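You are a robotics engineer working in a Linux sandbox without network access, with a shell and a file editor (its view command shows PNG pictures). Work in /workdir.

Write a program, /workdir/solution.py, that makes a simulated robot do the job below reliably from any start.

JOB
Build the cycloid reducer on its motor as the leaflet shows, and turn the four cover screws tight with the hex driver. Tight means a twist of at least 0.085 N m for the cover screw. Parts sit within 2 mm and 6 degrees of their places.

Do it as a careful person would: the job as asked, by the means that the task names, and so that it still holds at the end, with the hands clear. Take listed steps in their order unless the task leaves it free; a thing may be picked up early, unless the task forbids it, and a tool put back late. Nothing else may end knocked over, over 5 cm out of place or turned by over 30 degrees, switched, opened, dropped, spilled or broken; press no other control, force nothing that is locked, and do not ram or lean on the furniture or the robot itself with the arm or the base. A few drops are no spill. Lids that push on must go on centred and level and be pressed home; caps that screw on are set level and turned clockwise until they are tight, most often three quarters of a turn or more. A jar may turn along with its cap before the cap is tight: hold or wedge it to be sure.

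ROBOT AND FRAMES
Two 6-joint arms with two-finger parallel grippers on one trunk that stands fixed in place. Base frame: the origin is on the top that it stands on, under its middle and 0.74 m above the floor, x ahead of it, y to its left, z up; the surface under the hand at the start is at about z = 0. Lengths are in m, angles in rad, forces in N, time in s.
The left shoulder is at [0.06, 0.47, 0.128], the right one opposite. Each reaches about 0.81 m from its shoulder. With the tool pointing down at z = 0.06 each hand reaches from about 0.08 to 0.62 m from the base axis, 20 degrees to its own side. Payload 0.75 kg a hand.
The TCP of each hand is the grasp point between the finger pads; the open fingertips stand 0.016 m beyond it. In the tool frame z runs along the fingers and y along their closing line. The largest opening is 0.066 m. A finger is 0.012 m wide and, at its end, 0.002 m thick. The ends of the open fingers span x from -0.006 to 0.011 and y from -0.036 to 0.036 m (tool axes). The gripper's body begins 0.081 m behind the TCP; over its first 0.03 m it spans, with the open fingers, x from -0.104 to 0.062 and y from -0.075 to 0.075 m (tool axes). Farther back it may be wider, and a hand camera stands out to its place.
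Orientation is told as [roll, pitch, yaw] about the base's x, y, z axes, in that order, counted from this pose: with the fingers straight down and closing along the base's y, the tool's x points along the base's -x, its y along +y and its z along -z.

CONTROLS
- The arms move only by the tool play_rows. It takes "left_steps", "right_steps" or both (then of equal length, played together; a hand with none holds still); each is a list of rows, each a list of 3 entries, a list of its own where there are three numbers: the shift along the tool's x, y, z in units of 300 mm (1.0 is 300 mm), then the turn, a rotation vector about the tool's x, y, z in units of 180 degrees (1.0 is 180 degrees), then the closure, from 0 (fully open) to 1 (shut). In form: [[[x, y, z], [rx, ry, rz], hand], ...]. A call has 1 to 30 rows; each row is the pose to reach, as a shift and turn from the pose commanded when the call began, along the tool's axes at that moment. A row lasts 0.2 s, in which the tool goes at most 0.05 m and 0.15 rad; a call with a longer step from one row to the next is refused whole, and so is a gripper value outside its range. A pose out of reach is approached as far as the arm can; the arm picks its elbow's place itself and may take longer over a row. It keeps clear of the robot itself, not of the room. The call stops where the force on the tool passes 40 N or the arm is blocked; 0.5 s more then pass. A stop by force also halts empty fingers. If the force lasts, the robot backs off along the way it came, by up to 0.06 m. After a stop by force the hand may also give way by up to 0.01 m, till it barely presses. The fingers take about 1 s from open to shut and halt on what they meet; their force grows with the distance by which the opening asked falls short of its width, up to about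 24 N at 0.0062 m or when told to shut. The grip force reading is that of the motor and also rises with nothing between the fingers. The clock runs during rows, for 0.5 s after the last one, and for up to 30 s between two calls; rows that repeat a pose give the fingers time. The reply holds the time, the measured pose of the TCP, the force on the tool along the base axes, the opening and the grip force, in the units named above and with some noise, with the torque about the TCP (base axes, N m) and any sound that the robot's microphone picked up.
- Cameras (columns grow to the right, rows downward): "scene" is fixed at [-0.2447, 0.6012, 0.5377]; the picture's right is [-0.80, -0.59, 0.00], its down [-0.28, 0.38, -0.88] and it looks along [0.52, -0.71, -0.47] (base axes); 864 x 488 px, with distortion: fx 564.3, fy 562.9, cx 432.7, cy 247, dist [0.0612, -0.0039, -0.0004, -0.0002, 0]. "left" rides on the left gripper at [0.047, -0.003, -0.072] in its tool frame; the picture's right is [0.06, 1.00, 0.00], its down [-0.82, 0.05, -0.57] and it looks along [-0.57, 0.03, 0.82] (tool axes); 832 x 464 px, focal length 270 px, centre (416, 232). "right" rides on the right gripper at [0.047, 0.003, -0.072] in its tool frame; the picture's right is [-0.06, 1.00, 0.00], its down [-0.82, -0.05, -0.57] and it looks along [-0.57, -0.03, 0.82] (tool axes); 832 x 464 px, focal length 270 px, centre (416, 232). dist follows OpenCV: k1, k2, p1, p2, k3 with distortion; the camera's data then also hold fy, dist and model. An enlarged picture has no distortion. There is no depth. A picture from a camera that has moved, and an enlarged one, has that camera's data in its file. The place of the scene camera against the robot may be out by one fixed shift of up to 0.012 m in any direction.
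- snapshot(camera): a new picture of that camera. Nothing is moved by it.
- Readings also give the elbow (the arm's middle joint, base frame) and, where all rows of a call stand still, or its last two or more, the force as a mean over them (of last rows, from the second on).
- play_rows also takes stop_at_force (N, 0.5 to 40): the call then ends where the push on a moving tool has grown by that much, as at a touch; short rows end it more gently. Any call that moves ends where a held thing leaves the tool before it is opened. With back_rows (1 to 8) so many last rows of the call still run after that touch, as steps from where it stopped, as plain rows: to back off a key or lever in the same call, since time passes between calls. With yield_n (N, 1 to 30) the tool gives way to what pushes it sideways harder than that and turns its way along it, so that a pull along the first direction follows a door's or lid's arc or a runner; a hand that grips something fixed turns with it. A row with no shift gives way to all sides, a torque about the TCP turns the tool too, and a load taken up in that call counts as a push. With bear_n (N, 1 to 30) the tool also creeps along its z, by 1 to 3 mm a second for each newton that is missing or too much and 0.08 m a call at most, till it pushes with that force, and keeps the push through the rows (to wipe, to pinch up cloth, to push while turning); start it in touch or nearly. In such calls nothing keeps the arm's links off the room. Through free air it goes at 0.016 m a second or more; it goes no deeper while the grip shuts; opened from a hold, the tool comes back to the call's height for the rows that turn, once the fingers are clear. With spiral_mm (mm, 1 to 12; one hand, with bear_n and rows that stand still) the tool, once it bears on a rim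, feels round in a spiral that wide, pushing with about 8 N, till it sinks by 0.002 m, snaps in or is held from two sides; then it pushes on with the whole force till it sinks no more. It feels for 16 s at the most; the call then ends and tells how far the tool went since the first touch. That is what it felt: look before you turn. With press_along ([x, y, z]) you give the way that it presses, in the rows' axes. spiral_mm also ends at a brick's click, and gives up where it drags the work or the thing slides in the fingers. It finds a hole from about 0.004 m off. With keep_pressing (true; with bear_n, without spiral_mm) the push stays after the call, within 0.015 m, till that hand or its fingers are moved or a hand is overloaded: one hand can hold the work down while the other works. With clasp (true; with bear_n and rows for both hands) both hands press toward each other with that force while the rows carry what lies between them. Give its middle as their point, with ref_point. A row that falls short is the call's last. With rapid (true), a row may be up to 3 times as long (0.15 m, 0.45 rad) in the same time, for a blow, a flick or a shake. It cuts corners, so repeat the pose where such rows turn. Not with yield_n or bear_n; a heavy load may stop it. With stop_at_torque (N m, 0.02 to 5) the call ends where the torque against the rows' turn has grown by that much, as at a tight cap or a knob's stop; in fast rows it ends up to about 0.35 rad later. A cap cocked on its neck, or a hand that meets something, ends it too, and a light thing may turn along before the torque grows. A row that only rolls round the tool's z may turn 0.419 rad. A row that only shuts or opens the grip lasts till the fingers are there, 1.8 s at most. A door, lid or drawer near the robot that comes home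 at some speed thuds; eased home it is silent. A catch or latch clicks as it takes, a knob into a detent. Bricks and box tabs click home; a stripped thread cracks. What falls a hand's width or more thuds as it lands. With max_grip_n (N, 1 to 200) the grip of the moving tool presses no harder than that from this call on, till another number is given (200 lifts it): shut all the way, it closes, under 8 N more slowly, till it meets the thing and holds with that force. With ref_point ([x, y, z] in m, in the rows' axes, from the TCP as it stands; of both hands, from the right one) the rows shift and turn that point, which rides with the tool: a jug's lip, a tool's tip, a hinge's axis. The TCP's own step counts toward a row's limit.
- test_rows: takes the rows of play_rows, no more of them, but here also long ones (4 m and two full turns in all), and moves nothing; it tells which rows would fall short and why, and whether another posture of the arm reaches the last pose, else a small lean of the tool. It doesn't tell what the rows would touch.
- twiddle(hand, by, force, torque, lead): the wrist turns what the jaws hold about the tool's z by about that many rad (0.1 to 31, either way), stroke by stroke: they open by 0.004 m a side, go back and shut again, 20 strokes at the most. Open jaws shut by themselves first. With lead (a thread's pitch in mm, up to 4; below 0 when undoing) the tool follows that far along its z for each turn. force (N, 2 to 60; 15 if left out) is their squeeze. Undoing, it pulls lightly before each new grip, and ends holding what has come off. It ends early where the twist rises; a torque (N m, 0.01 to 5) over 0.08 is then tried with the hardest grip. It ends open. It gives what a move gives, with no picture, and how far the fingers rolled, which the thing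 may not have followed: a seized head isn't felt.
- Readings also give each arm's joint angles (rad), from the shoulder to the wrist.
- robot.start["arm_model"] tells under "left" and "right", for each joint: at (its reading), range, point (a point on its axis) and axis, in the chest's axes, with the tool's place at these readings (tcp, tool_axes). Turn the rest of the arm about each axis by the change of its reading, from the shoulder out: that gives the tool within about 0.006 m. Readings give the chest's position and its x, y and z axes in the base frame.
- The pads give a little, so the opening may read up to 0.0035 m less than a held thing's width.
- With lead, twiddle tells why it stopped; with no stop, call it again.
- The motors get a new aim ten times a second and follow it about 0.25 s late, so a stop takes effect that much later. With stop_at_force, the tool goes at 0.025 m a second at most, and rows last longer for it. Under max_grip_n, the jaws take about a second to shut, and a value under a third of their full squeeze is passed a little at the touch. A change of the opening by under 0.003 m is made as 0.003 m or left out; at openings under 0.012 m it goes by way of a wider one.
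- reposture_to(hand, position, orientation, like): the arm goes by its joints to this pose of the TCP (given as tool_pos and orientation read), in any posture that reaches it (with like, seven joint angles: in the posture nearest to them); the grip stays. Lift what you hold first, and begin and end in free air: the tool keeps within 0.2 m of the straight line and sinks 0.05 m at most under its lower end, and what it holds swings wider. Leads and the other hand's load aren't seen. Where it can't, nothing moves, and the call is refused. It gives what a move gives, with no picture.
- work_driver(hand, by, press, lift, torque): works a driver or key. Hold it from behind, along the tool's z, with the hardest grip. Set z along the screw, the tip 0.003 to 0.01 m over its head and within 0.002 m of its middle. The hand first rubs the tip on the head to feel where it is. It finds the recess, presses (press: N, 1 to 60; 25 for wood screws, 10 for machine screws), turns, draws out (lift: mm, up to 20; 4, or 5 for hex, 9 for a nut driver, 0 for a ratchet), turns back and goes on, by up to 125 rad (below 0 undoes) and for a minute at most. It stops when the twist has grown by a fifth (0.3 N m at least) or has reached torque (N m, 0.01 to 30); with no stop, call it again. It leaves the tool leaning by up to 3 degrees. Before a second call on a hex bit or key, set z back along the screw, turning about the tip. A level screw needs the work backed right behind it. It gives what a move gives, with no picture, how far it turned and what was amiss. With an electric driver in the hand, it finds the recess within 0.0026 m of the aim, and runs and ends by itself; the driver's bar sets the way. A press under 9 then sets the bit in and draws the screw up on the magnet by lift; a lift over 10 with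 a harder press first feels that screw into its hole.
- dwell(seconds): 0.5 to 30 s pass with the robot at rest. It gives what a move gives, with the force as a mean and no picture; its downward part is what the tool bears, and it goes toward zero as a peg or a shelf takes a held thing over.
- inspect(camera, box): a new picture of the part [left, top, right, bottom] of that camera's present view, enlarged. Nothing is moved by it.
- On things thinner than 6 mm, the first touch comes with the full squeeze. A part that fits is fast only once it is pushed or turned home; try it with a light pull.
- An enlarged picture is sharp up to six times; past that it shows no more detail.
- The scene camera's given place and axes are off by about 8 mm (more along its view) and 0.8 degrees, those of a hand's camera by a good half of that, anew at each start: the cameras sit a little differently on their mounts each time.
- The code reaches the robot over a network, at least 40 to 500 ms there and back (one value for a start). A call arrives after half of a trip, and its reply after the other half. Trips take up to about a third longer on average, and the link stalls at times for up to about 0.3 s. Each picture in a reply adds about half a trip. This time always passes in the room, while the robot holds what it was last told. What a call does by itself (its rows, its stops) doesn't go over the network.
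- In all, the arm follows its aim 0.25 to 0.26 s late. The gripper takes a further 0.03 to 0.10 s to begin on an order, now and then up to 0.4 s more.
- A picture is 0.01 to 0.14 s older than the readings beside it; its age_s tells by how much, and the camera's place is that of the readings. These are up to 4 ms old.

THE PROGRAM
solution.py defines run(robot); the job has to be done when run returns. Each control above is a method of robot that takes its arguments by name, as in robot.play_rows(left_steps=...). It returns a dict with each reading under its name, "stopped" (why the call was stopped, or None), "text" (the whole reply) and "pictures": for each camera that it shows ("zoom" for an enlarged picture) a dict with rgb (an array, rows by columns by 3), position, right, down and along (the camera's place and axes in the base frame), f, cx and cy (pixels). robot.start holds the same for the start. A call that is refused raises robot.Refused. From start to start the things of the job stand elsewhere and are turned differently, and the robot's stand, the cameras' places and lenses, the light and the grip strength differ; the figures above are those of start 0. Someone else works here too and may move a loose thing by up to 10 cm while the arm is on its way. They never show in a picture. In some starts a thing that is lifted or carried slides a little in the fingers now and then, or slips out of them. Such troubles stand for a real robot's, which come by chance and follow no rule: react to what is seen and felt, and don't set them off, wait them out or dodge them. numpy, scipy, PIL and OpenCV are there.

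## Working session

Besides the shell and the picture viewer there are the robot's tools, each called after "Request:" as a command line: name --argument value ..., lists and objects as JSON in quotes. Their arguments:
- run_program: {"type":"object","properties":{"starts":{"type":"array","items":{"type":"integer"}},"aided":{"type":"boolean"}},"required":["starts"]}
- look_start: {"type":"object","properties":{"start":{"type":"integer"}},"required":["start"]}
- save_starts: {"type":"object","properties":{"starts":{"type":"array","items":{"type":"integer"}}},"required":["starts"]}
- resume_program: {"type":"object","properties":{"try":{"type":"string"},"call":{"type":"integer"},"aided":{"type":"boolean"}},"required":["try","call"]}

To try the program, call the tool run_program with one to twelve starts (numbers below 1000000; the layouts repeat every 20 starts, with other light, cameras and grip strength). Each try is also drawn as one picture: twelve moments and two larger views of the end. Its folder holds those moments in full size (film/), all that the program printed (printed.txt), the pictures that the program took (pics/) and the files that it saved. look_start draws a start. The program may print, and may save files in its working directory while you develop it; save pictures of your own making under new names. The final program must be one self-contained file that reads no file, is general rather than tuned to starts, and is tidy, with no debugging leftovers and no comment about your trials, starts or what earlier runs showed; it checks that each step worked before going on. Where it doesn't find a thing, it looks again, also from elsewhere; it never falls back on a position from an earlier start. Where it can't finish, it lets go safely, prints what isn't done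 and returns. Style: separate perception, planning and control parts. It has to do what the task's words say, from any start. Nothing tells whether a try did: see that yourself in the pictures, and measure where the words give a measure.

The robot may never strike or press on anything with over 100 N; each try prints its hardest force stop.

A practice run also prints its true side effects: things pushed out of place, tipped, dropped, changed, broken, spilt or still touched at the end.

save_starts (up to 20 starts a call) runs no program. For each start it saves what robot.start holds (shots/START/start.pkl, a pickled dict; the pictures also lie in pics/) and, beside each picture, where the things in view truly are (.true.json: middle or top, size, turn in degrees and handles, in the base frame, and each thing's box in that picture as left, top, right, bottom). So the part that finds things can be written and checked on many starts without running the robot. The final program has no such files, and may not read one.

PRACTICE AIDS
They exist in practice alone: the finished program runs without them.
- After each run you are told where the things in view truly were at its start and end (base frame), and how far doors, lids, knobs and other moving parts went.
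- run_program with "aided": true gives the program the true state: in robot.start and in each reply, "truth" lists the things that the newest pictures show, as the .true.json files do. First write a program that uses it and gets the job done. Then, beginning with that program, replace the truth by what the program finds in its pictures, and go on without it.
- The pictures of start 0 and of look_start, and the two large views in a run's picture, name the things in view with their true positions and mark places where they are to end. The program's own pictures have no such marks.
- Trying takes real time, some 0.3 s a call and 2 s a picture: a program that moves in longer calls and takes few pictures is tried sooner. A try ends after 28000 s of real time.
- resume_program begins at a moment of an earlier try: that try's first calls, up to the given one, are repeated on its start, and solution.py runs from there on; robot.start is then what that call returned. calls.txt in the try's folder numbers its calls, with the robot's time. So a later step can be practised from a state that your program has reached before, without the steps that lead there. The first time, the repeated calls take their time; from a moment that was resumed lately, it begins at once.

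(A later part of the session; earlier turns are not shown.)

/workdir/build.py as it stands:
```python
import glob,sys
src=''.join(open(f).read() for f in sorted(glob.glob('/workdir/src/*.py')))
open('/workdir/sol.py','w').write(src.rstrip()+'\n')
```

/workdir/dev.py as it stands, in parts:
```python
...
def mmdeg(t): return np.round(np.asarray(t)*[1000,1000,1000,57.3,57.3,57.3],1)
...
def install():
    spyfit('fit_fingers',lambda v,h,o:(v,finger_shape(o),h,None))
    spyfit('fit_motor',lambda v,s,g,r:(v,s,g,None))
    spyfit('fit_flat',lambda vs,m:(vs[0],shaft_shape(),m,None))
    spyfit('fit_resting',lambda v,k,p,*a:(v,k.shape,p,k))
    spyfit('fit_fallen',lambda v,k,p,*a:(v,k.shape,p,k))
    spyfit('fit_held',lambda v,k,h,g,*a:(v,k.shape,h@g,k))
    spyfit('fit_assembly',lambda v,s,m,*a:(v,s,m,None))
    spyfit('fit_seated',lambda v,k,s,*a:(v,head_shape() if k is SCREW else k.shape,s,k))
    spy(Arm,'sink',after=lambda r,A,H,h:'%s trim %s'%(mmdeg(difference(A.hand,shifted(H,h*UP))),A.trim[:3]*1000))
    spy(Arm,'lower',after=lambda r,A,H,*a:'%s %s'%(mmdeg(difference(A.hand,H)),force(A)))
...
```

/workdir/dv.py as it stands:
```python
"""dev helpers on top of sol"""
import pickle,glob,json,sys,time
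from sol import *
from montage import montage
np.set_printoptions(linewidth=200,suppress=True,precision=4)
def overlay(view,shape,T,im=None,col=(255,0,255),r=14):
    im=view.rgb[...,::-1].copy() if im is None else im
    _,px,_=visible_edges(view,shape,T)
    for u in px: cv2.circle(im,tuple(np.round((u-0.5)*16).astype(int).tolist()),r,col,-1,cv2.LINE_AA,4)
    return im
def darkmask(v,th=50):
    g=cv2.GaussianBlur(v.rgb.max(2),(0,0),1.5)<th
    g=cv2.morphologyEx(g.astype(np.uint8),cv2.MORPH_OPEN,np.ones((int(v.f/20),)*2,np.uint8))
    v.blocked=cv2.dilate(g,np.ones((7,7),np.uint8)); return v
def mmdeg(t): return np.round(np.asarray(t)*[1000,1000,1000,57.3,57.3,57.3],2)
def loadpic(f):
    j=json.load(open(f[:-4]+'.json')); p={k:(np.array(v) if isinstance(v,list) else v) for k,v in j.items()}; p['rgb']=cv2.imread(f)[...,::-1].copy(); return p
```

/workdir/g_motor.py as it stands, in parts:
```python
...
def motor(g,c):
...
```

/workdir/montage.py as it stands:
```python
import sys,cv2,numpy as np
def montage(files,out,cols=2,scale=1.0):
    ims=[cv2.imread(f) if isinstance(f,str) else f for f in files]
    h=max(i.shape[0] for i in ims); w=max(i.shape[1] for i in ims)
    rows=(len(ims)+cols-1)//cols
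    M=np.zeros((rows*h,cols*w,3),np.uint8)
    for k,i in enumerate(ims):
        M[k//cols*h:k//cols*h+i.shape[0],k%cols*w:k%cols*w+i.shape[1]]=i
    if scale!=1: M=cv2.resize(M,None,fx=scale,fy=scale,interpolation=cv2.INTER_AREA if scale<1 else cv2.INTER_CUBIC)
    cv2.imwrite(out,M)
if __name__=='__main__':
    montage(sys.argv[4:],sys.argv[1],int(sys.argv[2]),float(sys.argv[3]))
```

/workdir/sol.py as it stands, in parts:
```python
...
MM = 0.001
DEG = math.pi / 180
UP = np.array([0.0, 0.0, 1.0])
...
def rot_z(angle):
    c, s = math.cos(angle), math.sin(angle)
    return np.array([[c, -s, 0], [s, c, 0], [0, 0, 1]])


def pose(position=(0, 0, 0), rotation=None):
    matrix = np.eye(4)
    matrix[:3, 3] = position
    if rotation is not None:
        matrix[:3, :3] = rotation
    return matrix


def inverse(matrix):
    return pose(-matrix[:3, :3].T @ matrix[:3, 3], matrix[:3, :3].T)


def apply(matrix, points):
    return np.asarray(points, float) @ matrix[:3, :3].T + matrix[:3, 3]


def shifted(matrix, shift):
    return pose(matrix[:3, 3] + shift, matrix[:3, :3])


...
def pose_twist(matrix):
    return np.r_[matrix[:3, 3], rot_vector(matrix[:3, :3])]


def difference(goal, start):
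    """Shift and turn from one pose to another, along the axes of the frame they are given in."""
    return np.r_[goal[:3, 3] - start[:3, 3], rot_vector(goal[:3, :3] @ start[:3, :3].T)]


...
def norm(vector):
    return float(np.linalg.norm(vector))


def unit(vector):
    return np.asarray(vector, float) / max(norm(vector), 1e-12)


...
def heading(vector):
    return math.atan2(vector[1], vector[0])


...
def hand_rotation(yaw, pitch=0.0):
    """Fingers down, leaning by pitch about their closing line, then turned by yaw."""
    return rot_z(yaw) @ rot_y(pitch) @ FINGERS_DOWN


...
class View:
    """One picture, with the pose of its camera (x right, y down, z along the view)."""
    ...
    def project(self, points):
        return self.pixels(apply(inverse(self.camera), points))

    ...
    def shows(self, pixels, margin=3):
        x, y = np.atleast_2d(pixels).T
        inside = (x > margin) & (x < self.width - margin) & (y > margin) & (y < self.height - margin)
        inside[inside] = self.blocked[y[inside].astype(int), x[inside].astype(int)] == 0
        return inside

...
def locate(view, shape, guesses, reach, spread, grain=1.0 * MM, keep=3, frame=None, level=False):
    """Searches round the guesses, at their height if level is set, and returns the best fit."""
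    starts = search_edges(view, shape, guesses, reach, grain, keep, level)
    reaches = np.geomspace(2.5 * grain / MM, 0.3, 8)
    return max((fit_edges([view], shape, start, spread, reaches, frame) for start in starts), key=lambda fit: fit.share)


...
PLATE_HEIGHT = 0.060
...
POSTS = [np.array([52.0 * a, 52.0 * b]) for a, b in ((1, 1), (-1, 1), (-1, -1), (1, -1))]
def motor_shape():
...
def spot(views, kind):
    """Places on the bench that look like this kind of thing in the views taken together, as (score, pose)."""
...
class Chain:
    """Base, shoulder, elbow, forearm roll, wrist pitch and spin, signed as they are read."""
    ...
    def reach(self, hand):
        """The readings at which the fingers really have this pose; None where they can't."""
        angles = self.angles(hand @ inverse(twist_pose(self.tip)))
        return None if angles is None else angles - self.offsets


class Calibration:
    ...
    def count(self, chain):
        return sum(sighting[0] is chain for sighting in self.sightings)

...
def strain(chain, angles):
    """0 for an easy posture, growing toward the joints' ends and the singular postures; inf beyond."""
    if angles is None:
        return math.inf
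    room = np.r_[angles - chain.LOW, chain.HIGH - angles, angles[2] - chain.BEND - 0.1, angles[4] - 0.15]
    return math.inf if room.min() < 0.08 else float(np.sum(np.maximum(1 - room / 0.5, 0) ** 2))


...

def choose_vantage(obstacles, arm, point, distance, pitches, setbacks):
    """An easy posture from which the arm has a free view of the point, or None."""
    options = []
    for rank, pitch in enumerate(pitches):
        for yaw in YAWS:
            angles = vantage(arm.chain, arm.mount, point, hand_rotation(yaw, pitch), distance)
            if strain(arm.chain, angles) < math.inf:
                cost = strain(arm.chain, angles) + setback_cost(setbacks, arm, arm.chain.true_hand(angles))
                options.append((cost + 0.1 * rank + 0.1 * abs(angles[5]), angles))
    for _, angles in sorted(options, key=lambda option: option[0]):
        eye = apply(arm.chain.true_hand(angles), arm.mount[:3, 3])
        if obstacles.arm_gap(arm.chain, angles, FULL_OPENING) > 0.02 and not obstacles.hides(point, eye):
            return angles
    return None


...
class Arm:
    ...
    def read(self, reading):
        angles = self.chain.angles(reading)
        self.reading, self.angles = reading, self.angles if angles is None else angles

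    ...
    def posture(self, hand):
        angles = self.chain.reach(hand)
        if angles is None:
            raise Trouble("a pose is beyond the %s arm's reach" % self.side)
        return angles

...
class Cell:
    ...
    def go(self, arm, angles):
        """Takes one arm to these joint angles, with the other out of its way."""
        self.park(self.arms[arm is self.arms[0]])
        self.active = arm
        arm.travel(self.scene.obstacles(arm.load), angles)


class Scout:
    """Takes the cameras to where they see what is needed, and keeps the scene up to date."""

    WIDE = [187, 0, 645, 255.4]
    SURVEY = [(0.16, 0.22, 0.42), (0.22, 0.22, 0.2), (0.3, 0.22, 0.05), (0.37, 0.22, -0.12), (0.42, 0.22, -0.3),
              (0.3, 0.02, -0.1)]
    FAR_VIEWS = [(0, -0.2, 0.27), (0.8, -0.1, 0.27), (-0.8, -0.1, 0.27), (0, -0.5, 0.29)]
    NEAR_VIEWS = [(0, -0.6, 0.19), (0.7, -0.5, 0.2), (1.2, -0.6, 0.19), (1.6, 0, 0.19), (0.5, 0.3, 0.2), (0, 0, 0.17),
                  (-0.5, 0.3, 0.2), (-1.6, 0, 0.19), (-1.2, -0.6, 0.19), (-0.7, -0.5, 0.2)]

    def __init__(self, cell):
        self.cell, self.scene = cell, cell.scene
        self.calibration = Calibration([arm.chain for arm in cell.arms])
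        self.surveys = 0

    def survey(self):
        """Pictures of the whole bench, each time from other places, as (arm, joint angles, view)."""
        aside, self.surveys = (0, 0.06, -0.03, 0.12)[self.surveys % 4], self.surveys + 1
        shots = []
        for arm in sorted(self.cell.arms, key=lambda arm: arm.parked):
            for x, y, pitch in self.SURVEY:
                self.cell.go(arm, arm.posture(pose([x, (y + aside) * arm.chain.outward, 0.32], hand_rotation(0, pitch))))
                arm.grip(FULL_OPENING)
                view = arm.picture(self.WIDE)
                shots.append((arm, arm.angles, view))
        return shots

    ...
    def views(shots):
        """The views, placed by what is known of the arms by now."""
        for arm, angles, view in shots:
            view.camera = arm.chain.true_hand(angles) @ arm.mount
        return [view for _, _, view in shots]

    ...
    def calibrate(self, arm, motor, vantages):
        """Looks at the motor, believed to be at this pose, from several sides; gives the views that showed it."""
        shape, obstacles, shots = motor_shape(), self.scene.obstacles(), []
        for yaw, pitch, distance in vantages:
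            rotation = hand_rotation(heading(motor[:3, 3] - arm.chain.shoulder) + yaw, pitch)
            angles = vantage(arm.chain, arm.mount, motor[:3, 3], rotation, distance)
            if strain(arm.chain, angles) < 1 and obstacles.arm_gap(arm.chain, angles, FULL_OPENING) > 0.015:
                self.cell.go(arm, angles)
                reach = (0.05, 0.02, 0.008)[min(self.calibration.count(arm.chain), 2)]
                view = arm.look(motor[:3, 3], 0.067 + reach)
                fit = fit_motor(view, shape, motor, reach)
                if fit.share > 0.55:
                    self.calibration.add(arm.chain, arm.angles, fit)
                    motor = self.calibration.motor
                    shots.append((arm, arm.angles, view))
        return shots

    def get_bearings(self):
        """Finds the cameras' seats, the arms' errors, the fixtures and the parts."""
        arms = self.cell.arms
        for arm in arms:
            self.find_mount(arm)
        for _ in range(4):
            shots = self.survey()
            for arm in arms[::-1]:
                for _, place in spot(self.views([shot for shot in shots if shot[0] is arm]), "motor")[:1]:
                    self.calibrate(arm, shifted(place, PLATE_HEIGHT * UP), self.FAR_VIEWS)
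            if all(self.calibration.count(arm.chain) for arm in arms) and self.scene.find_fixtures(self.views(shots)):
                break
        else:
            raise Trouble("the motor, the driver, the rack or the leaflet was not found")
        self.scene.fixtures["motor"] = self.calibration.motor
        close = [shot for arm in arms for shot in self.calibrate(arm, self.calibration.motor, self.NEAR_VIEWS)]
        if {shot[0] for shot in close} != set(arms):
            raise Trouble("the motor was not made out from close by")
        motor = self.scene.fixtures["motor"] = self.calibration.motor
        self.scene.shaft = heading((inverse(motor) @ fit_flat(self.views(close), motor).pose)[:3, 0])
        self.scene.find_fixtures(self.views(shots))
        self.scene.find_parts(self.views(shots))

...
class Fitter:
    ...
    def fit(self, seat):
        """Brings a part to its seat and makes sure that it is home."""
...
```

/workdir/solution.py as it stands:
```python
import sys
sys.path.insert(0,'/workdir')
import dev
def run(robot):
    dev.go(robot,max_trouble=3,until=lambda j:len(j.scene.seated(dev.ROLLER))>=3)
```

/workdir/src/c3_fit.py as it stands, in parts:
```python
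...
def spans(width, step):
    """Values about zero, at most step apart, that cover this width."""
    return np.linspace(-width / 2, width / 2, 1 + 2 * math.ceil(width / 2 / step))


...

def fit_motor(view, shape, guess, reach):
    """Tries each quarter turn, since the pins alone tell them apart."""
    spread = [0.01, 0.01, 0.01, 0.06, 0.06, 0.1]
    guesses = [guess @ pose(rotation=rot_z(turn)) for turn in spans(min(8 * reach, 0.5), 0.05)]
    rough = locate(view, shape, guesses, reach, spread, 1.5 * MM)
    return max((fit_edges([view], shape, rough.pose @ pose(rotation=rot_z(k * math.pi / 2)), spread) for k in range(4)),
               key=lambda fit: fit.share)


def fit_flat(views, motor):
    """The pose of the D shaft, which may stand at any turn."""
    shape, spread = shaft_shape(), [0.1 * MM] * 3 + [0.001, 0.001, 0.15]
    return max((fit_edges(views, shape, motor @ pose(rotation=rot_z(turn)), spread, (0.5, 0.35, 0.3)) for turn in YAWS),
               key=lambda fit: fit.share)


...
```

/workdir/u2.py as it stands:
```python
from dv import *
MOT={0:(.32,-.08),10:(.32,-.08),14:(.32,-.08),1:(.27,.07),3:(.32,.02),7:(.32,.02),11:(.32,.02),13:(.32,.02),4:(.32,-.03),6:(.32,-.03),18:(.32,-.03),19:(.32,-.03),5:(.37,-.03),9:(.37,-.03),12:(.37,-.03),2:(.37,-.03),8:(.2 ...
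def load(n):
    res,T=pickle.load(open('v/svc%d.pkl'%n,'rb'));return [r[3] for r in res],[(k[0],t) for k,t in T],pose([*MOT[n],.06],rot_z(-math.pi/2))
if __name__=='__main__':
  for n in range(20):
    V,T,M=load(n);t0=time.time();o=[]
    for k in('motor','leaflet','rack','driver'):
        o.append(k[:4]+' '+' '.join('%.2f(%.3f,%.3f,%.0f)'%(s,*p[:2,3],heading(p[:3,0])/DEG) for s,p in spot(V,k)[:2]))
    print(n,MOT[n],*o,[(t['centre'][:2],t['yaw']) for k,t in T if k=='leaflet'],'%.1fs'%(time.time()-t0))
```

```bash
cd /workdir && cut -c1-220 runs/039_start0/log.txt | head -40; echo; cut -c1-260 runs/039_start5/log.txt | head -30; head -5 runs/039_start0/calls.txt; grep -n "^def\|\.3\|pitch" runs/009_start110/solution.py | head -20
```

```text
[5 8s] 001_fingers 1.00/156 [-3.5  3.4  7.1 -0.1 -0.5 -0.1]  0.0s
[8 12s] 002_fingers 1.00/155 [ 1.5  1.8  2.3  0.2 -0.6  0.4]  0.0s
[18 21s] TROUBLE Trouble("a pose is beyond the right arm's reach")
[21 26s] 003_fingers 1.00/156 [-0.   0.   0.  -0.  -0.1 -0. ]  0.1s
[24 29s] 004_fingers 0.99/155 [-0.  -0.   0.   0.1 -0.1  0. ]  0.1s
[52 64s] 005_motor 0.63/1321 [  2.2  -2.8   1.2  -0.1   0.6 -89.7]  0.2s
[54 66s] 006_motor 0.73/1322 [ 2.1  0.6 -1.1  0.5 -0.5  0. ]  0.2s
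[56 71s] 007_motor 0.75/1315 [ 1.1  0.6  0.8  0.3 -0.2  0. ]  0.2s
[58 74s] 008_motor 0.72/1298 [ 0.1 -0.1 -0.6  0.  -0.1 -0.1]  0.2s
[61 80s] 009_motor 0.19/1098 [  -1.6  -45.1   28.7   -1.9   -0.5 -102.1]  0.2s
[71 91s] TROUBLE Trouble("a pose is beyond the left arm's reach")
[73 94s] 010_fingers 1.00/156 [-0.  0. -0. -0. -0. -0.]  0.1s
[76 97s] 011_fingers 1.00/155 [-0. -0.  0.  0. -0.  0.]  0.0s
[104 130s] 012_motor 0.65/1186 [ -0.7  -2.   -0.    0.   -0.1 -90.2]  0.2s
[106 133s] 013_motor 0.76/1301 [ 0.2 -0.  -0.2  0.1  0.  -0. ]  0.2s
[108 137s] 014_motor 0.77/1305 [-0.  -0.2 -0.1 -0.   0.  -0. ]  0.2s
[110 140s] 015_motor 0.71/1300 [-0.   0.   0.   0.  -0.  -0.1]  0.2s
[113 147s] 016_motor 0.15/1170 [ 12.9 -31.8  25.8   1.6   0.4  10.1]  0.2s
[123 157s] TROUBLE Trouble("a pose is beyond the left arm's reach")

[5 5s] 001_fingers 1.00/152 [-1.3  4.8  6.7 -0.2  0.1  0.2]  0.1s
[8 9s] 002_fingers 1.00/166 [-1.4  4.  -0.5  0.4  0.3 -0. ]  0.1s
[18 20s] TROUBLE Trouble("a pose is beyond the right arm's reach")
[21 25s] 003_fingers 1.00/153 [ 0.  0.  0. -0.  0. -0.]  0.1s
[24 29s] 004_fingers 1.00/166 [-0.  -0.  -0.   0.1  0.   0. ]  0.1s
[52 70s] 005_motor 0.19/1321 [   0.1    0.4   -5.6    5.1   -0.4 -168.7]  0.2s
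[54 73s] 006_motor 0.26/1319 [   5.3    0.9   -0.8    1.    -2.6 -168.8]  0.2s
[56 78s] 007_motor 0.67/1322 [   6.6    8.3   -6.1    0.2   -9.1 -168.2]  0.2s
[58 81s] 008_motor 0.61/1303 [ 2.  -0.6  1.8  0.3 -0.1 -0.4]  0.3s
[61 89s] 009_motor 0.50/1322 [  4.9  -5.4  -7.6  -1.5  -1.6 -89.1]  0.2s
[63 92s] 010_motor 0.43/1305 [  4.7  -2.4  -7.7  -1.6  -0.4 -88.9]  0.2s
[73 105s] TROUBLE Trouble("a pose is beyond the left arm's reach")
[75 108s] 011_fingers 1.00/153 [ 0.  0. -0.  0.  0.  0.]  0.0s
[78 112s] 012_fingers 1.00/166 [ 0. -0. -0.  0.  0.  0.]  0.1s
[79 115s] TEXT play_rows right hand out of reach, approached as far as the arm can: row 6 (row 6: joint 5 at its end (1 is at the shoulder); short by 0.031 m and 0.07 rad)
[79 115s] TROUBLE Stopped('the right arm fell short')
1 1.4 s reposture_to
2 4.6 s play_rows
3 5.5 s reposture_to
4 8.3 s play_rows
5 8.5 s inspect
5:def run(robot):
11:    goto('right',pose([.3,-.44,.32],hand_rotation(0)))
13:        for x,p in((.16,.42),(.22,.2),(.3,.05),(.37,-.12),(.42,-.3)):
14:            r=goto(side,pose([x,sg*.22,.32],hand_rotation(0,p)))
17:        goto(side,pose([.3,sg*.44,.32],hand_rotation(0)))
```

```bash
cd /workdir && python3 montage.py v/o.png 2 0.75 runs/039_start0/fits/005_motor.jpg runs/039_start0/fits/009_motor.jpg runs/039_start5/fits/005_motor.jpg runs/039_start5/fits/009_motor.jpg
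```

```text
(no output)
```

View /workdir/v/o.png

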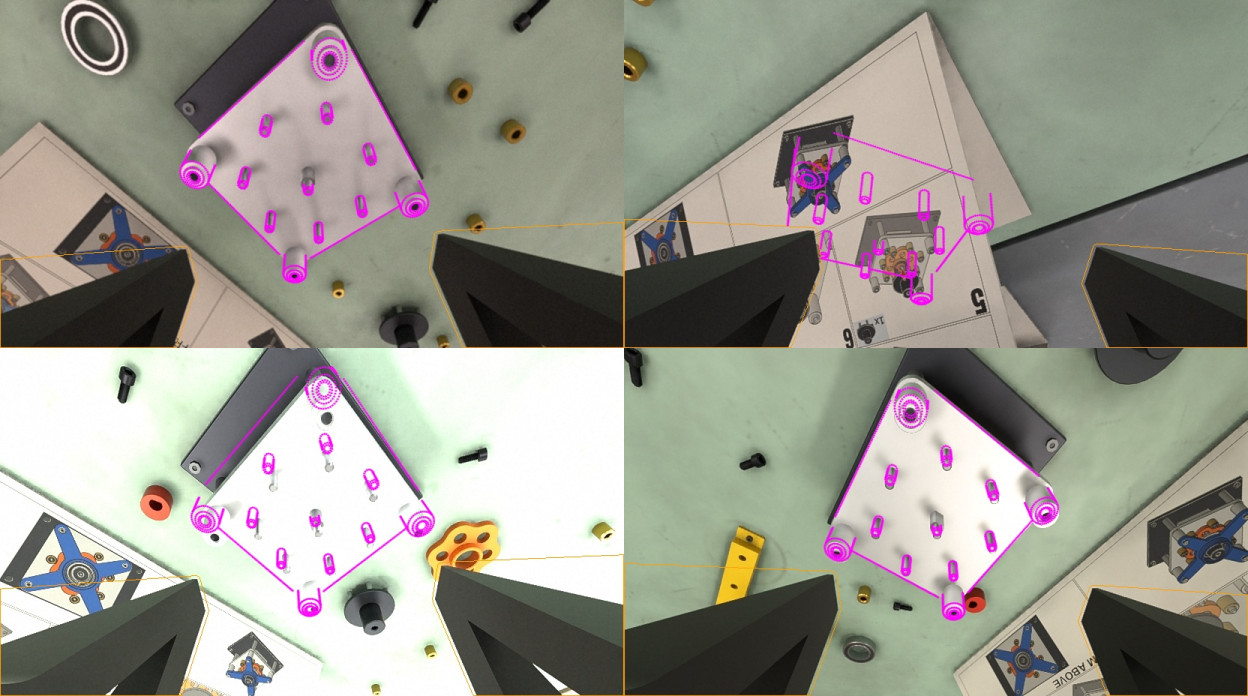

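```bash
cd /workdir && ls shots | tr '\n' ' '; python3 - <<'E'
import pickle,numpy as np,glob,cv2
o=[]
for n in range(20):
    s=pickle.load(open(f'shots/{n}/start.pkl','rb'))
    for k in('left','right'):
        im=s['pictures'][k]['rgb'][:200];o.append((n,k,np.median(im.reshape(-1,3),0).astype(int).tolist(),round((im.min(2)>250).mean(),2)))
for d in sorted(glob.glob('runs/00[89]_start1??')):
    log=pickle.load(open(d+'/log.pkl','rb'))[0]
    for k in('left','right'):
        im=np.vstack([z['pictures']['zoom']['rgb'] for side,r,z in log if side==k][:3]);o.append((d[-3:],k,np.median(im.reshape(-1,3),0).astype(int).tolist(),round((im.min(2)>250).mean(),2)))
o.sort(key=lambda x:x[2][1])
print(*o[:6],sep='\n');print(*o[-10:],sep='\n')
E
ls runs/039_start5/pics | head -30 | tr '\n' ' '
```

```text
0 1 10 11 12 13 14 15 16 17 18 19 2 3 4 5 6 7 8 9 (1, 'right', [117, 111, 96], np.float64(0.0))
('103', 'right', [114, 127, 106], np.float64(0.0))
('111', 'right', [112, 130, 113], np.float64(0.0))
('102', 'right', [129, 138, 111], np.float64(0.0))
('110', 'right', [123, 139, 120], np.float64(0.0))
('117', 'left', [129, 139, 117], np.float64(0.0))
(12, 'right', [175, 198, 183], np.float64(0.02))
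('106', 'right', [171, 199, 184], np.float64(0.0))
(17, 'left', [172, 200, 180], np.float64(0.0))
(19, 'right', [153, 200, 192], np.float64(0.0))
(19, 'left', [166, 201, 193], np.float64(0.0))
(12, 'left', [180, 208, 194], np.float64(0.0))
(9, 'left', [195, 209, 183], np.float64(0.0))
(11, 'right', [187, 210, 188], np.float64(0.03))
(6, 'left', [199, 217, 192], np.float64(0.09))
(5, 'right', [221, 244, 209], np.float64(0.07))
000_left.json 000_left.png 000_right.json 000_right.png 000_scene.json 000_scene.png 006_zoom.json 006_zoom.png 009_zoom.json 009_zoom.png 012_zoom.json 012_zoom.png 014_zoom.json 014_zoom.png 016_zoom.json 016_zoom.png 019_zoom.json 019_zoom.png 021_zoom.json 021_zoom.png 025_zoom.json 025_zoom.png 029_zoom.json 029_zoom.png 031_zoom.json 031_zoom.png 034_zoom.json 034_zoom.png 036_zoom.json 036_zoom.png 
```

```bash
cd /workdir && python3 - <<'E'
def sub(f,a,b):
    s=open(f).read();assert s.count(a)==1,(f,a,s.count(a));open(f,'w').write(s.replace(a,b))
f='src/c3_fit.py';s=open(f).read();a=s.index('def fit_motor');b=s.index('def fit_flat')
s=s[:a]+'''def fit_motor(view, shape, guess, reach, quarters=1):
    """The bare motor.  Its pins alone tell its quarter turns apart."""
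    sight, fits = unit(guess[:3, 3] - view.camera[:3, 3]), []
    for quarter in range(quarters):
        guesses = [shifted(guess, depth * sight) @ pose(rotation=rot_z(quarter * math.pi / 2 + turn))
                   for turn in spans(10 * reach, 0.05) for depth in spans(0.8 * reach, 0.01)]
        fits.append(locate(view, shape, guesses, reach, [0.02] * 3 + [0.1] * 3, 1.5 * MM + reach / 80, 5))
    return max(fits, key=lambda fit: fit.share)


'''+s[b:];open(f,'w').write(s)
E
python3 build.py; cat > u9.py <<'E'
from u2 import *
def raw(n):
    d=glob.glob('runs/00[89]_start%d'%(100+n))[0];log=pickle.load(open(d+'/log.pkl','rb'))[0];V=load(n)[0];out=[]
    for side,r,z in log:
        v=View(z['pictures']['zoom']);out.append((side,v))
    return out,V
if __name__=='__main__':
  for n in map(int,sys.argv[1:]):
    R,V=raw(n);M=load(n)[2]
    for (s,v),w in zip(R,V): v.blocked=w.blocked
    c=spot([v for s,v in R],'motor');print(n,[(round(s,2),np.round((p[:2,3]-M[:2,3])*1000).tolist(),round(heading(p[:3,0])/DEG)) for s,p in c])
    o=[]
    for (s,v),w in zip(R,V):
        if v.shows(v.project(apply(M,[[*p*MM*1.2,.02] for p in POSTS]))).sum()<4: continue
        t=time.time();f=fit_motor(v,motor_shape(),shifted(c[0][1],.06*UP),.05,4);e=pose_twist(inverse(M)@w.camera@inverse(v.camera)@f.pose)
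        o.append('%s %.2f %.0fmm %.0fdeg'%(s[0],f.share,norm(e[:3])*1000,norm(e[3:])/DEG))
    print('    ',' | '.join(o),'%.1fs'%(time.time()-t),flush=True)
E
python3 u9.py 0 1 2 3 4 5 6 7 8 9 | cut -c1-220 & python3 u9.py 10 11 12 13 14 15 16 17 18 19 > v/o2.txt; wait; cut -c1-220 v/o2.txt
```

```text
0 [(0.91, [-6.0, 8.0], 0)]
10 [(0.94, [-17.0, 10.0], 10), (0.57, [259.0, 186.0], 40)]Traceback (most recent call last):
  File "/workdir/u9.py", line 17, in <module>
    print('    ',' | '.join(o),'%.1fs'%(time.time()-t),flush=True)
                                                    ^
NameError: name 't' is not defined
Traceback (most recent call last):
  File "/workdir/u9.py", line 17, in <module>
    print('    ',' | '.join(o),'%.1fs'%(time.time()-t),flush=True)
                                                    ^
NameError: name 't' is not defined
```

```bash
cd /workdir && sed -i 's/.sum()<4/.sum()<3/; s/    o=\[\]$/    o=[];t=time.time()/' u9.py; python3 u9.py 0 1 2 3 4 5 6 7 8 9 | cut -c1-220 & python3 u9.py 10 11 12 13 14 15 16 17 18 19 > v/o2.txt; wait; cut -c1-220 v/o2.txt; cat > u10.py <<'E'
from dev import *
import glob
for f in sorted(glob.glob('runs/039*/fits/*motor.pkl')):
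    name,a,kw,P,tr=pickle.load(open(f,'rb'));t=time.time();r=fit_motor(*a[:3],.05,4);print(f[5:],'%.2f'%r.share,mmdeg(difference(r.pose,a[2])),'%.1fs'%(time.time()-t))
E
python3 u10.py
```

```text
0 [(0.91, [-6.0, 8.0], 0)]
     r 0.71 3mm 0deg 1.2s
1 [(0.91, [-14.0, 6.0], 80)]
     l 0.76 3mm 1deg 1.1s
2 [(0.96, [-10.0, 9.0], 80), (0.57, [210.0, 133.0], 50)]
      0.0s
3 [(0.77, [8.0, -5.0], 10)]
      0.0s
4 [(0.87, [7.0, 1.0], 10)]
      0.0s
5 [(0.68, [-5.0, -44.0], 10)]
      0.0s
6 [(0.94, [1.0, 11.0], 80)]
      0.0s
7 [(0.81, [3.0, 7.0], 80)]
      0.0s
8 [(0.97, [-14.0, 12.0], 10)]
      0.0s
9 [(0.83, [7.0, -10.0], 10), (0.42, [167.0, 110.0], 40)]
      0.0s
10 [(0.94, [-17.0, 10.0], 10), (0.57, [259.0, 186.0], 40)]
     r 0.77 1mm 0deg 1.2s
11 [(0.89, [8.0, -6.0], 20)]
      0.0s
12 [(0.86, [20.0, 6.0], 80)]
      0.0s
13 [(0.84, [5.0, -20.0], 10)]
      0.0s
14 [(0.94, [7.0, -13.0], 10), (0.47, [239.0, 187.0], 40)]
     r 0.70 2mm 1deg 1.3s
15 [(0.97, [-5.0, 21.0], 80)]
      0.0s
16 [(0.89, [23.0, 17.0], 80), (0.49, [243.0, -187.0], 50)]
     l 0.62 2mm 1deg 1.2s
17 [(0.83, [-14.0, 3.0], 10)]
      0.0s
18 [(0.75, [-3.0, 9.0], 80)]
      0.0s
19 [(0.95, [2.0, -2.0], 10), (0.41, [222.0, 182.0], 60)]
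      0.0s
039_start0/fits/005_motor.pkl 0.63 [  2.2  -2.8   1.2  -0.1   0.6 -89.7] 1.3s
039_start0/fits/006_motor.pkl 0.74 [ 2.1  0.6 -1.1  0.5 -0.5  0. ] 1.2s
039_start0/fits/007_motor.pkl 0.76 [ 1.1  0.6  0.8  0.3 -0.2  0. ] 1.2s
039_start0/fits/008_motor.pkl 0.72 [ 0.1 -0.1 -0.5  0.  -0.1 -0.1] 1.3s
039_start0/fits/009_motor.pkl 0.19 [  28.3  -32.5   36.2   -1.4   -2.8 -173.6] 1.2s
039_start0/fits/012_motor.pkl 0.65 [ -0.7  -2.1  -0.    0.   -0.1 -90.2] 1.2s
039_start0/fits/013_motor.pkl 0.76 [ 0.2 -0.  -0.2  0.1  0.  -0. ] 1.2s
039_start0/fits/014_motor.pkl 0.78 [-0.  -0.2 -0.2 -0.   0.  -0. ] 1.2s
039_start0/fits/015_motor.pkl 0.72 [-0.  -0.   0.   0.  -0.  -0.1] 1.2s
039_start0/fits/016_motor.pkl 0.17 [-25.2 -22.7  21.   -1.4   1.7 -79.9] 1.1s
039_start5/fits/005_motor.pkl 0.46 [   4.6    8.6  -11.5   -0.2   -9.1 -167.4] 1.1s
039_start5/fits/006_motor.pkl 0.67 [   2.7    9.7  -11.1   -0.3   -8.2 -167.7] 1.2s
039_start5/fits/007_motor.pkl 0.67 [   6.6    8.3   -6.1    0.2   -9.1 -168.2] 1.1s
039_start5/fits/008_motor.pkl 0.60 [ 2.  -0.6  1.8  0.3 -0.1 -0.4] 1.1s
039_start5/fits/009_motor.pkl 0.80 [  4.6  -4.6  -3.8  -0.6   2.6 -89. ] 1.2s
039_start5/fits/010_motor.pkl 0.86 [  6.3  -4.8  -7.5  -0.9   2.4 -88.8] 1.1s
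```

```bash
cd /workdir && python3 - <<'E'
def sub(f,a,b):
    s=open(f).read();assert s.count(a)==1,(f,a,s.count(a));open(f,'w').write(s.replace(a,b))
f='src/c3_fit.py';s=open(f).read();a=s.index('def fit_motor');b=s.index('def fit_flat')
s=s[:a]+'''def fit_motor(view, shape, guess, reach, sweep):
    """The bare motor.  Only its pins tell its quarter turns apart, so each quarter of the sweep gets its own fit."""
    sight, fits = unit(guess[:3, 3] - view.camera[:3, 3]), []
    for turns in np.array_split(spans(sweep, 0.06), math.ceil(sweep / 1.6)):
        guesses = [shifted(guess, depth * sight) @ pose(rotation=rot_z(turn))
                   for turn in turns for depth in spans(0.8 * reach, 0.01)]
        fits.append(locate(view, shape, guesses, reach, [0.02] * 3 + [0.1] * 3, 1.5 * MM + reach / 80, 5))
    return max(fits, key=lambda fit: fit.share)


'''+s[b:];open(f,'w').write(s)
f='src/g_cell.py'
sub(f,'''    SURVEY = [(0.16, 0.22, 0.42), (0.22, 0.22, 0.2), (0.3, 0.22, 0.05), (0.37, 0.22, -0.12), (0.42, 0.22, -0.3),
              (0.3, 0.02, -0.1)]
''','')
sub(f,'''        aside, self.surveys = (0, 0.06, -0.03, 0.12)[self.surveys % 4], self.surveys + 1
        shots = []
''','''        aside, self.surveys = (0, 0.06, -0.03, 0.12)[self.surveys % 4], self.surveys + 1
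        shots = []
''')
sub(f,'''            for x, y, pitch in self.SURVEY:
                self.cell.go(arm, arm.posture(pose([x, (y + aside) * arm.chain.outward, 0.32], hand_rotation(0, pitch))))
''','''            for angles in survey_postures(arm.chain, aside):
                self.cell.go(arm, angles)
''')
sub(f,'''                reach = (0.05, 0.02, 0.008)[min(self.calibration.count(arm.chain), 2)]
''','''                reach, sweep = ((0.055, 6.2), (0.02, 0.2), (0.008, 0.1))[min(self.calibration.count(arm.chain), 2)]
''')
sub(f,'''fit_motor(view, shape, motor, reach)
                if fit.share > 0.55:''','''fit_motor(view, shape, motor, reach, sweep)
                if fit.share > 0.45:''')
sub(f,'''            for arm in arms[::-1]:
                for _, place in spot(self.views([shot for shot in shots if shot[0] is arm]), "motor")[:1]:
                    self.calibrate(arm, shifted(place, PLATE_HEIGHT * UP), self.FAR_VIEWS)
''','''            for _, place in spot(self.views(shots), "motor")[:2]:
                for arm in sorted(arms, key=lambda arm: arm.parked):
                    if self.calibration.count(arm.chain) < 2:
                        known = self.calibration.motor
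                        self.calibrate(arm, shifted(place, PLATE_HEIGHT * UP) if known is None else known, self.FAR_VIEWS)
''')
sub('src/e3_grasp.py','''def choose_vantage(''','''def survey_postures(chain, aside):
    """Postures from which one arm's camera covers its half of the bench, moved outward by aside."""
    postures = []
    for x, y, yaw, pitch in ((0.16, 0.22, 0, 0.42), (0.22, 0.22, 0, 0.2), (0.3, 0.22, 0, 0.05), (0.37, 0.22, 0, -0.12),
                             (0.42, 0.22, 0, -0.3), (0.27, 0.16, -1.1, -0.15)):
        options = (chain.reach(pose([x, (y + aside) * chain.outward, 0.32], hand_rotation(yaw * chain.outward, pitch - less)))
                   for less in (0, 0.08, 0.16, 0.24, 0.32))
        postures += [angles for angles in options if strain(chain, angles) < math.inf][:1]
    return postures


def choose_vantage(''')
sub('dev.py',"lambda v,s,g,r:(v,s,g,None)","lambda v,s,g,*r:(v,s,g,None)")
E
python3 build.py; python3 -c "
from sol import *
for a in (0,.06,-.03,.12):
  c=Chain('left');print([(round(strain(c,q),2),round(q[4],2)) for q in survey_postures(c,a)])"
```

```text
[(0.44, np.float64(2.03)), (0.3, np.float64(1.97)), (0.2, np.float64(1.92)), (0.06, np.float64(1.82)), (0.0, np.float64(1.66)), (0.0, np.float64(1.72))]
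[(0.58, np.float64(2.08)), (0.34, np.float64(1.99)), (0.17, np.float64(1.9)), (0.02, np.float64(1.77)), (0.0, np.float64(1.6)), (0.0, np.float64(1.71))]
[(0.41, np.float64(2.02)), (0.31, np.float64(1.98)), (0.24, np.float64(1.94)), (0.1, np.float64(1.86)), (0.0, np.float64(1.71)), (0.01, np.float64(1.75))]
[(0.69, np.float64(2.11)), (0.43, np.float64(2.03)), (0.17, np.float64(1.9)), (0.01, np.float64(1.75)), (0.0, np.float64(1.56)), (0.0, np.float64(1.72))]
```

Request:
run_program --starts '[0,5]' --aided true

```text
start 0: the program ran to its end; ended at 297 s after 200 calls; force stops 0; side effects: none; picture: runs/040_start0/film.png
truly, at the start (base frame, m): ring roller middle [0.183, 0.009, 0.008], turned -119.0 degrees; ring roller middle [0.405, 0.018, 0.008], turned -40.0 degrees; ring roller middle [0.388, 0.07, 0.008], turned -125.0 degrees; ring roller middle [0.328, 0.235, 0.008], turned -75.0 degrees; ring roller middle [0.254, 0.136, 0.008], turned -164.0 degrees; ring roller middle [0.234, 0.077, 0.008], turned -177.0 degrees; ring roller middle [0.207, -0.044, 0.008], turned 114.0 degrees; eccentric cam middle [0.296, -0.213, 0.009], turned -127.0 degrees; cycloid disc middle [0.033, 0.133, 0.009], turned 170.0 degrees; output flange middle [0.355, 0.166, 0.025], turned -78.0 degrees; output bearing middle [0.393, -0.221, 0.006], turned 142.0 degrees; reducer cover middle [0.405, -0.466, 0.01], turned 152.0 degrees; cover screw middle [0.208, -0.103, 0.004], turned 89.0 degrees; cover screw middle [0.207, -0.171, 0.004], turned -77.0 degrees; cover screw middle [0.149, -0.162, 0.004], turned -70.0 degrees; cover screw middle [0.152, -0.059, 0.004], turned -171.0 degrees
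truly, at the end (base frame, m): ring roller middle [0.32, -0.124, 0.068], turned -150.0 degrees; ring roller middle [0.405, 0.018, 0.008], turned -40.0 degrees; ring roller middle [0.388, 0.07, 0.008], turned -125.0 degrees; ring roller middle [0.328, 0.235, 0.008], turned -75.0 degrees; ring roller middle [0.254, 0.136, 0.008], turned -164.0 degrees; ring roller middle [0.363, -0.07, 0.068], turned 164.0 degrees; ring roller middle [0.355, -0.107, 0.068], turned 97.0 degrees; eccentric cam middle [0.296, -0.213, 0.009], turned -127.0 degrees; cycloid disc middle [0.033, 0.133, 0.009], turned 170.0 degrees; output flange middle [0.355, 0.166, 0.025], turned -78.0 degrees; output bearing middle [0.393, -0.221, 0.006], turned 142.0 degrees; reducer cover middle [0.405, -0.466, 0.01], turned 152.0 degrees; cover screw middle [0.208, -0.103, 0.004], turned 89.0 degrees; cover screw middle [0.207, -0.171, 0.004], turned -77.0 degrees; cover screw middle [0.149, -0.162, 0.004], turned -70.0 degrees; cover screw middle [0.152, -0.059, 0.004], turned -171.0 degrees
Trying again, since the roller is not where it was seen
stopped by dev
calls 200 sim 297 real 276 troubles 1

start 5: the program ran to its end; ended at 318 s after 185 calls; force stops 0; side effects: none; picture: runs/040_start5/film.png
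truly, at the start (base frame, m): ring roller middle [0.321, 0.233, 0.008], turned 16.0 degrees; ring roller middle [0.159, 0.034, 0.008], turned -74.0 degrees; ring roller middle [0.414, 0.276, 0.008], turned -128.0 degrees; ring roller middle [0.094, 0.27, 0.008], turned -47.0 degrees; ring roller middle [0.526, 0.3, 0.008], turned -159.0 degrees; ring roller middle [0.37, -0.173, 0.008], turned -106.0 degrees; ring roller middle [0.187, 0.229, 0.008], turned -39.0 degrees; eccentric cam middle [0.475, -0.112, 0.009], turned 21.0 degrees; cycloid disc middle [0.306, 0.147, 0.009], turned -134.0 degrees; output flange middle [0.419, 0.125, 0.025], turned 80.0 degrees; output bearing middle [0.404, -0.263, 0.006], turned 171.0 degrees; reducer cover middle [0.505, -0.452, 0.01], turned -21.0 degrees; cover screw middle [0.157, -0.08, 0.004], turned -146.0 degrees; cover screw middle [0.416, -0.169, 0.004], turned -49.0 degrees; cover screw middle [0.258, 0.056, 0.004], turned 34.0 degrees; cover screw middle [0.236, -0.1, 0.004], turned -67.0 degrees
truly, at the end (base frame, m): ring roller middle [0.321, 0.233, 0.008], turned 16.0 degrees; ring roller middle [0.37, -0.074, 0.068], turned -103.0 degrees; ring roller middle [0.414, 0.276, 0.008], turned -128.0 degrees; ring roller middle [0.094, 0.27, 0.008], turned -47.0 degrees; ring roller middle [0.413, -0.02, 0.068], turned 155.0 degrees; ring roller middle [0.405, -0.057, 0.068], turned -76.0 degrees; ring roller middle [0.187, 0.229, 0.008], turned -39.0 degrees; eccentric cam middle [0.475, -0.112, 0.009], turned 21.0 degrees; cycloid disc middle [0.306, 0.147, 0.009], turned -134.0 degrees; output flange middle [0.419, 0.125, 0.025], turned 80.0 degrees; output bearing middle [0.404, -0.263, 0.006], turned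 171.0 degrees; reducer cover middle [0.505, -0.452, 0.01], turned -21.0 degrees; cover screw middle [0.157, -0.08, 0.004], turned -146.0 degrees; cover screw middle [0.416, -0.169, 0.004], turned -49.0 degrees; cover screw middle [0.258, 0.056, 0.004], turned 34.0 degrees; cover screw middle [0.236, -0.1, 0.004], turned -67.0 degrees
stopped by dev
calls 185 sim 318 real 288 troubles 0
```

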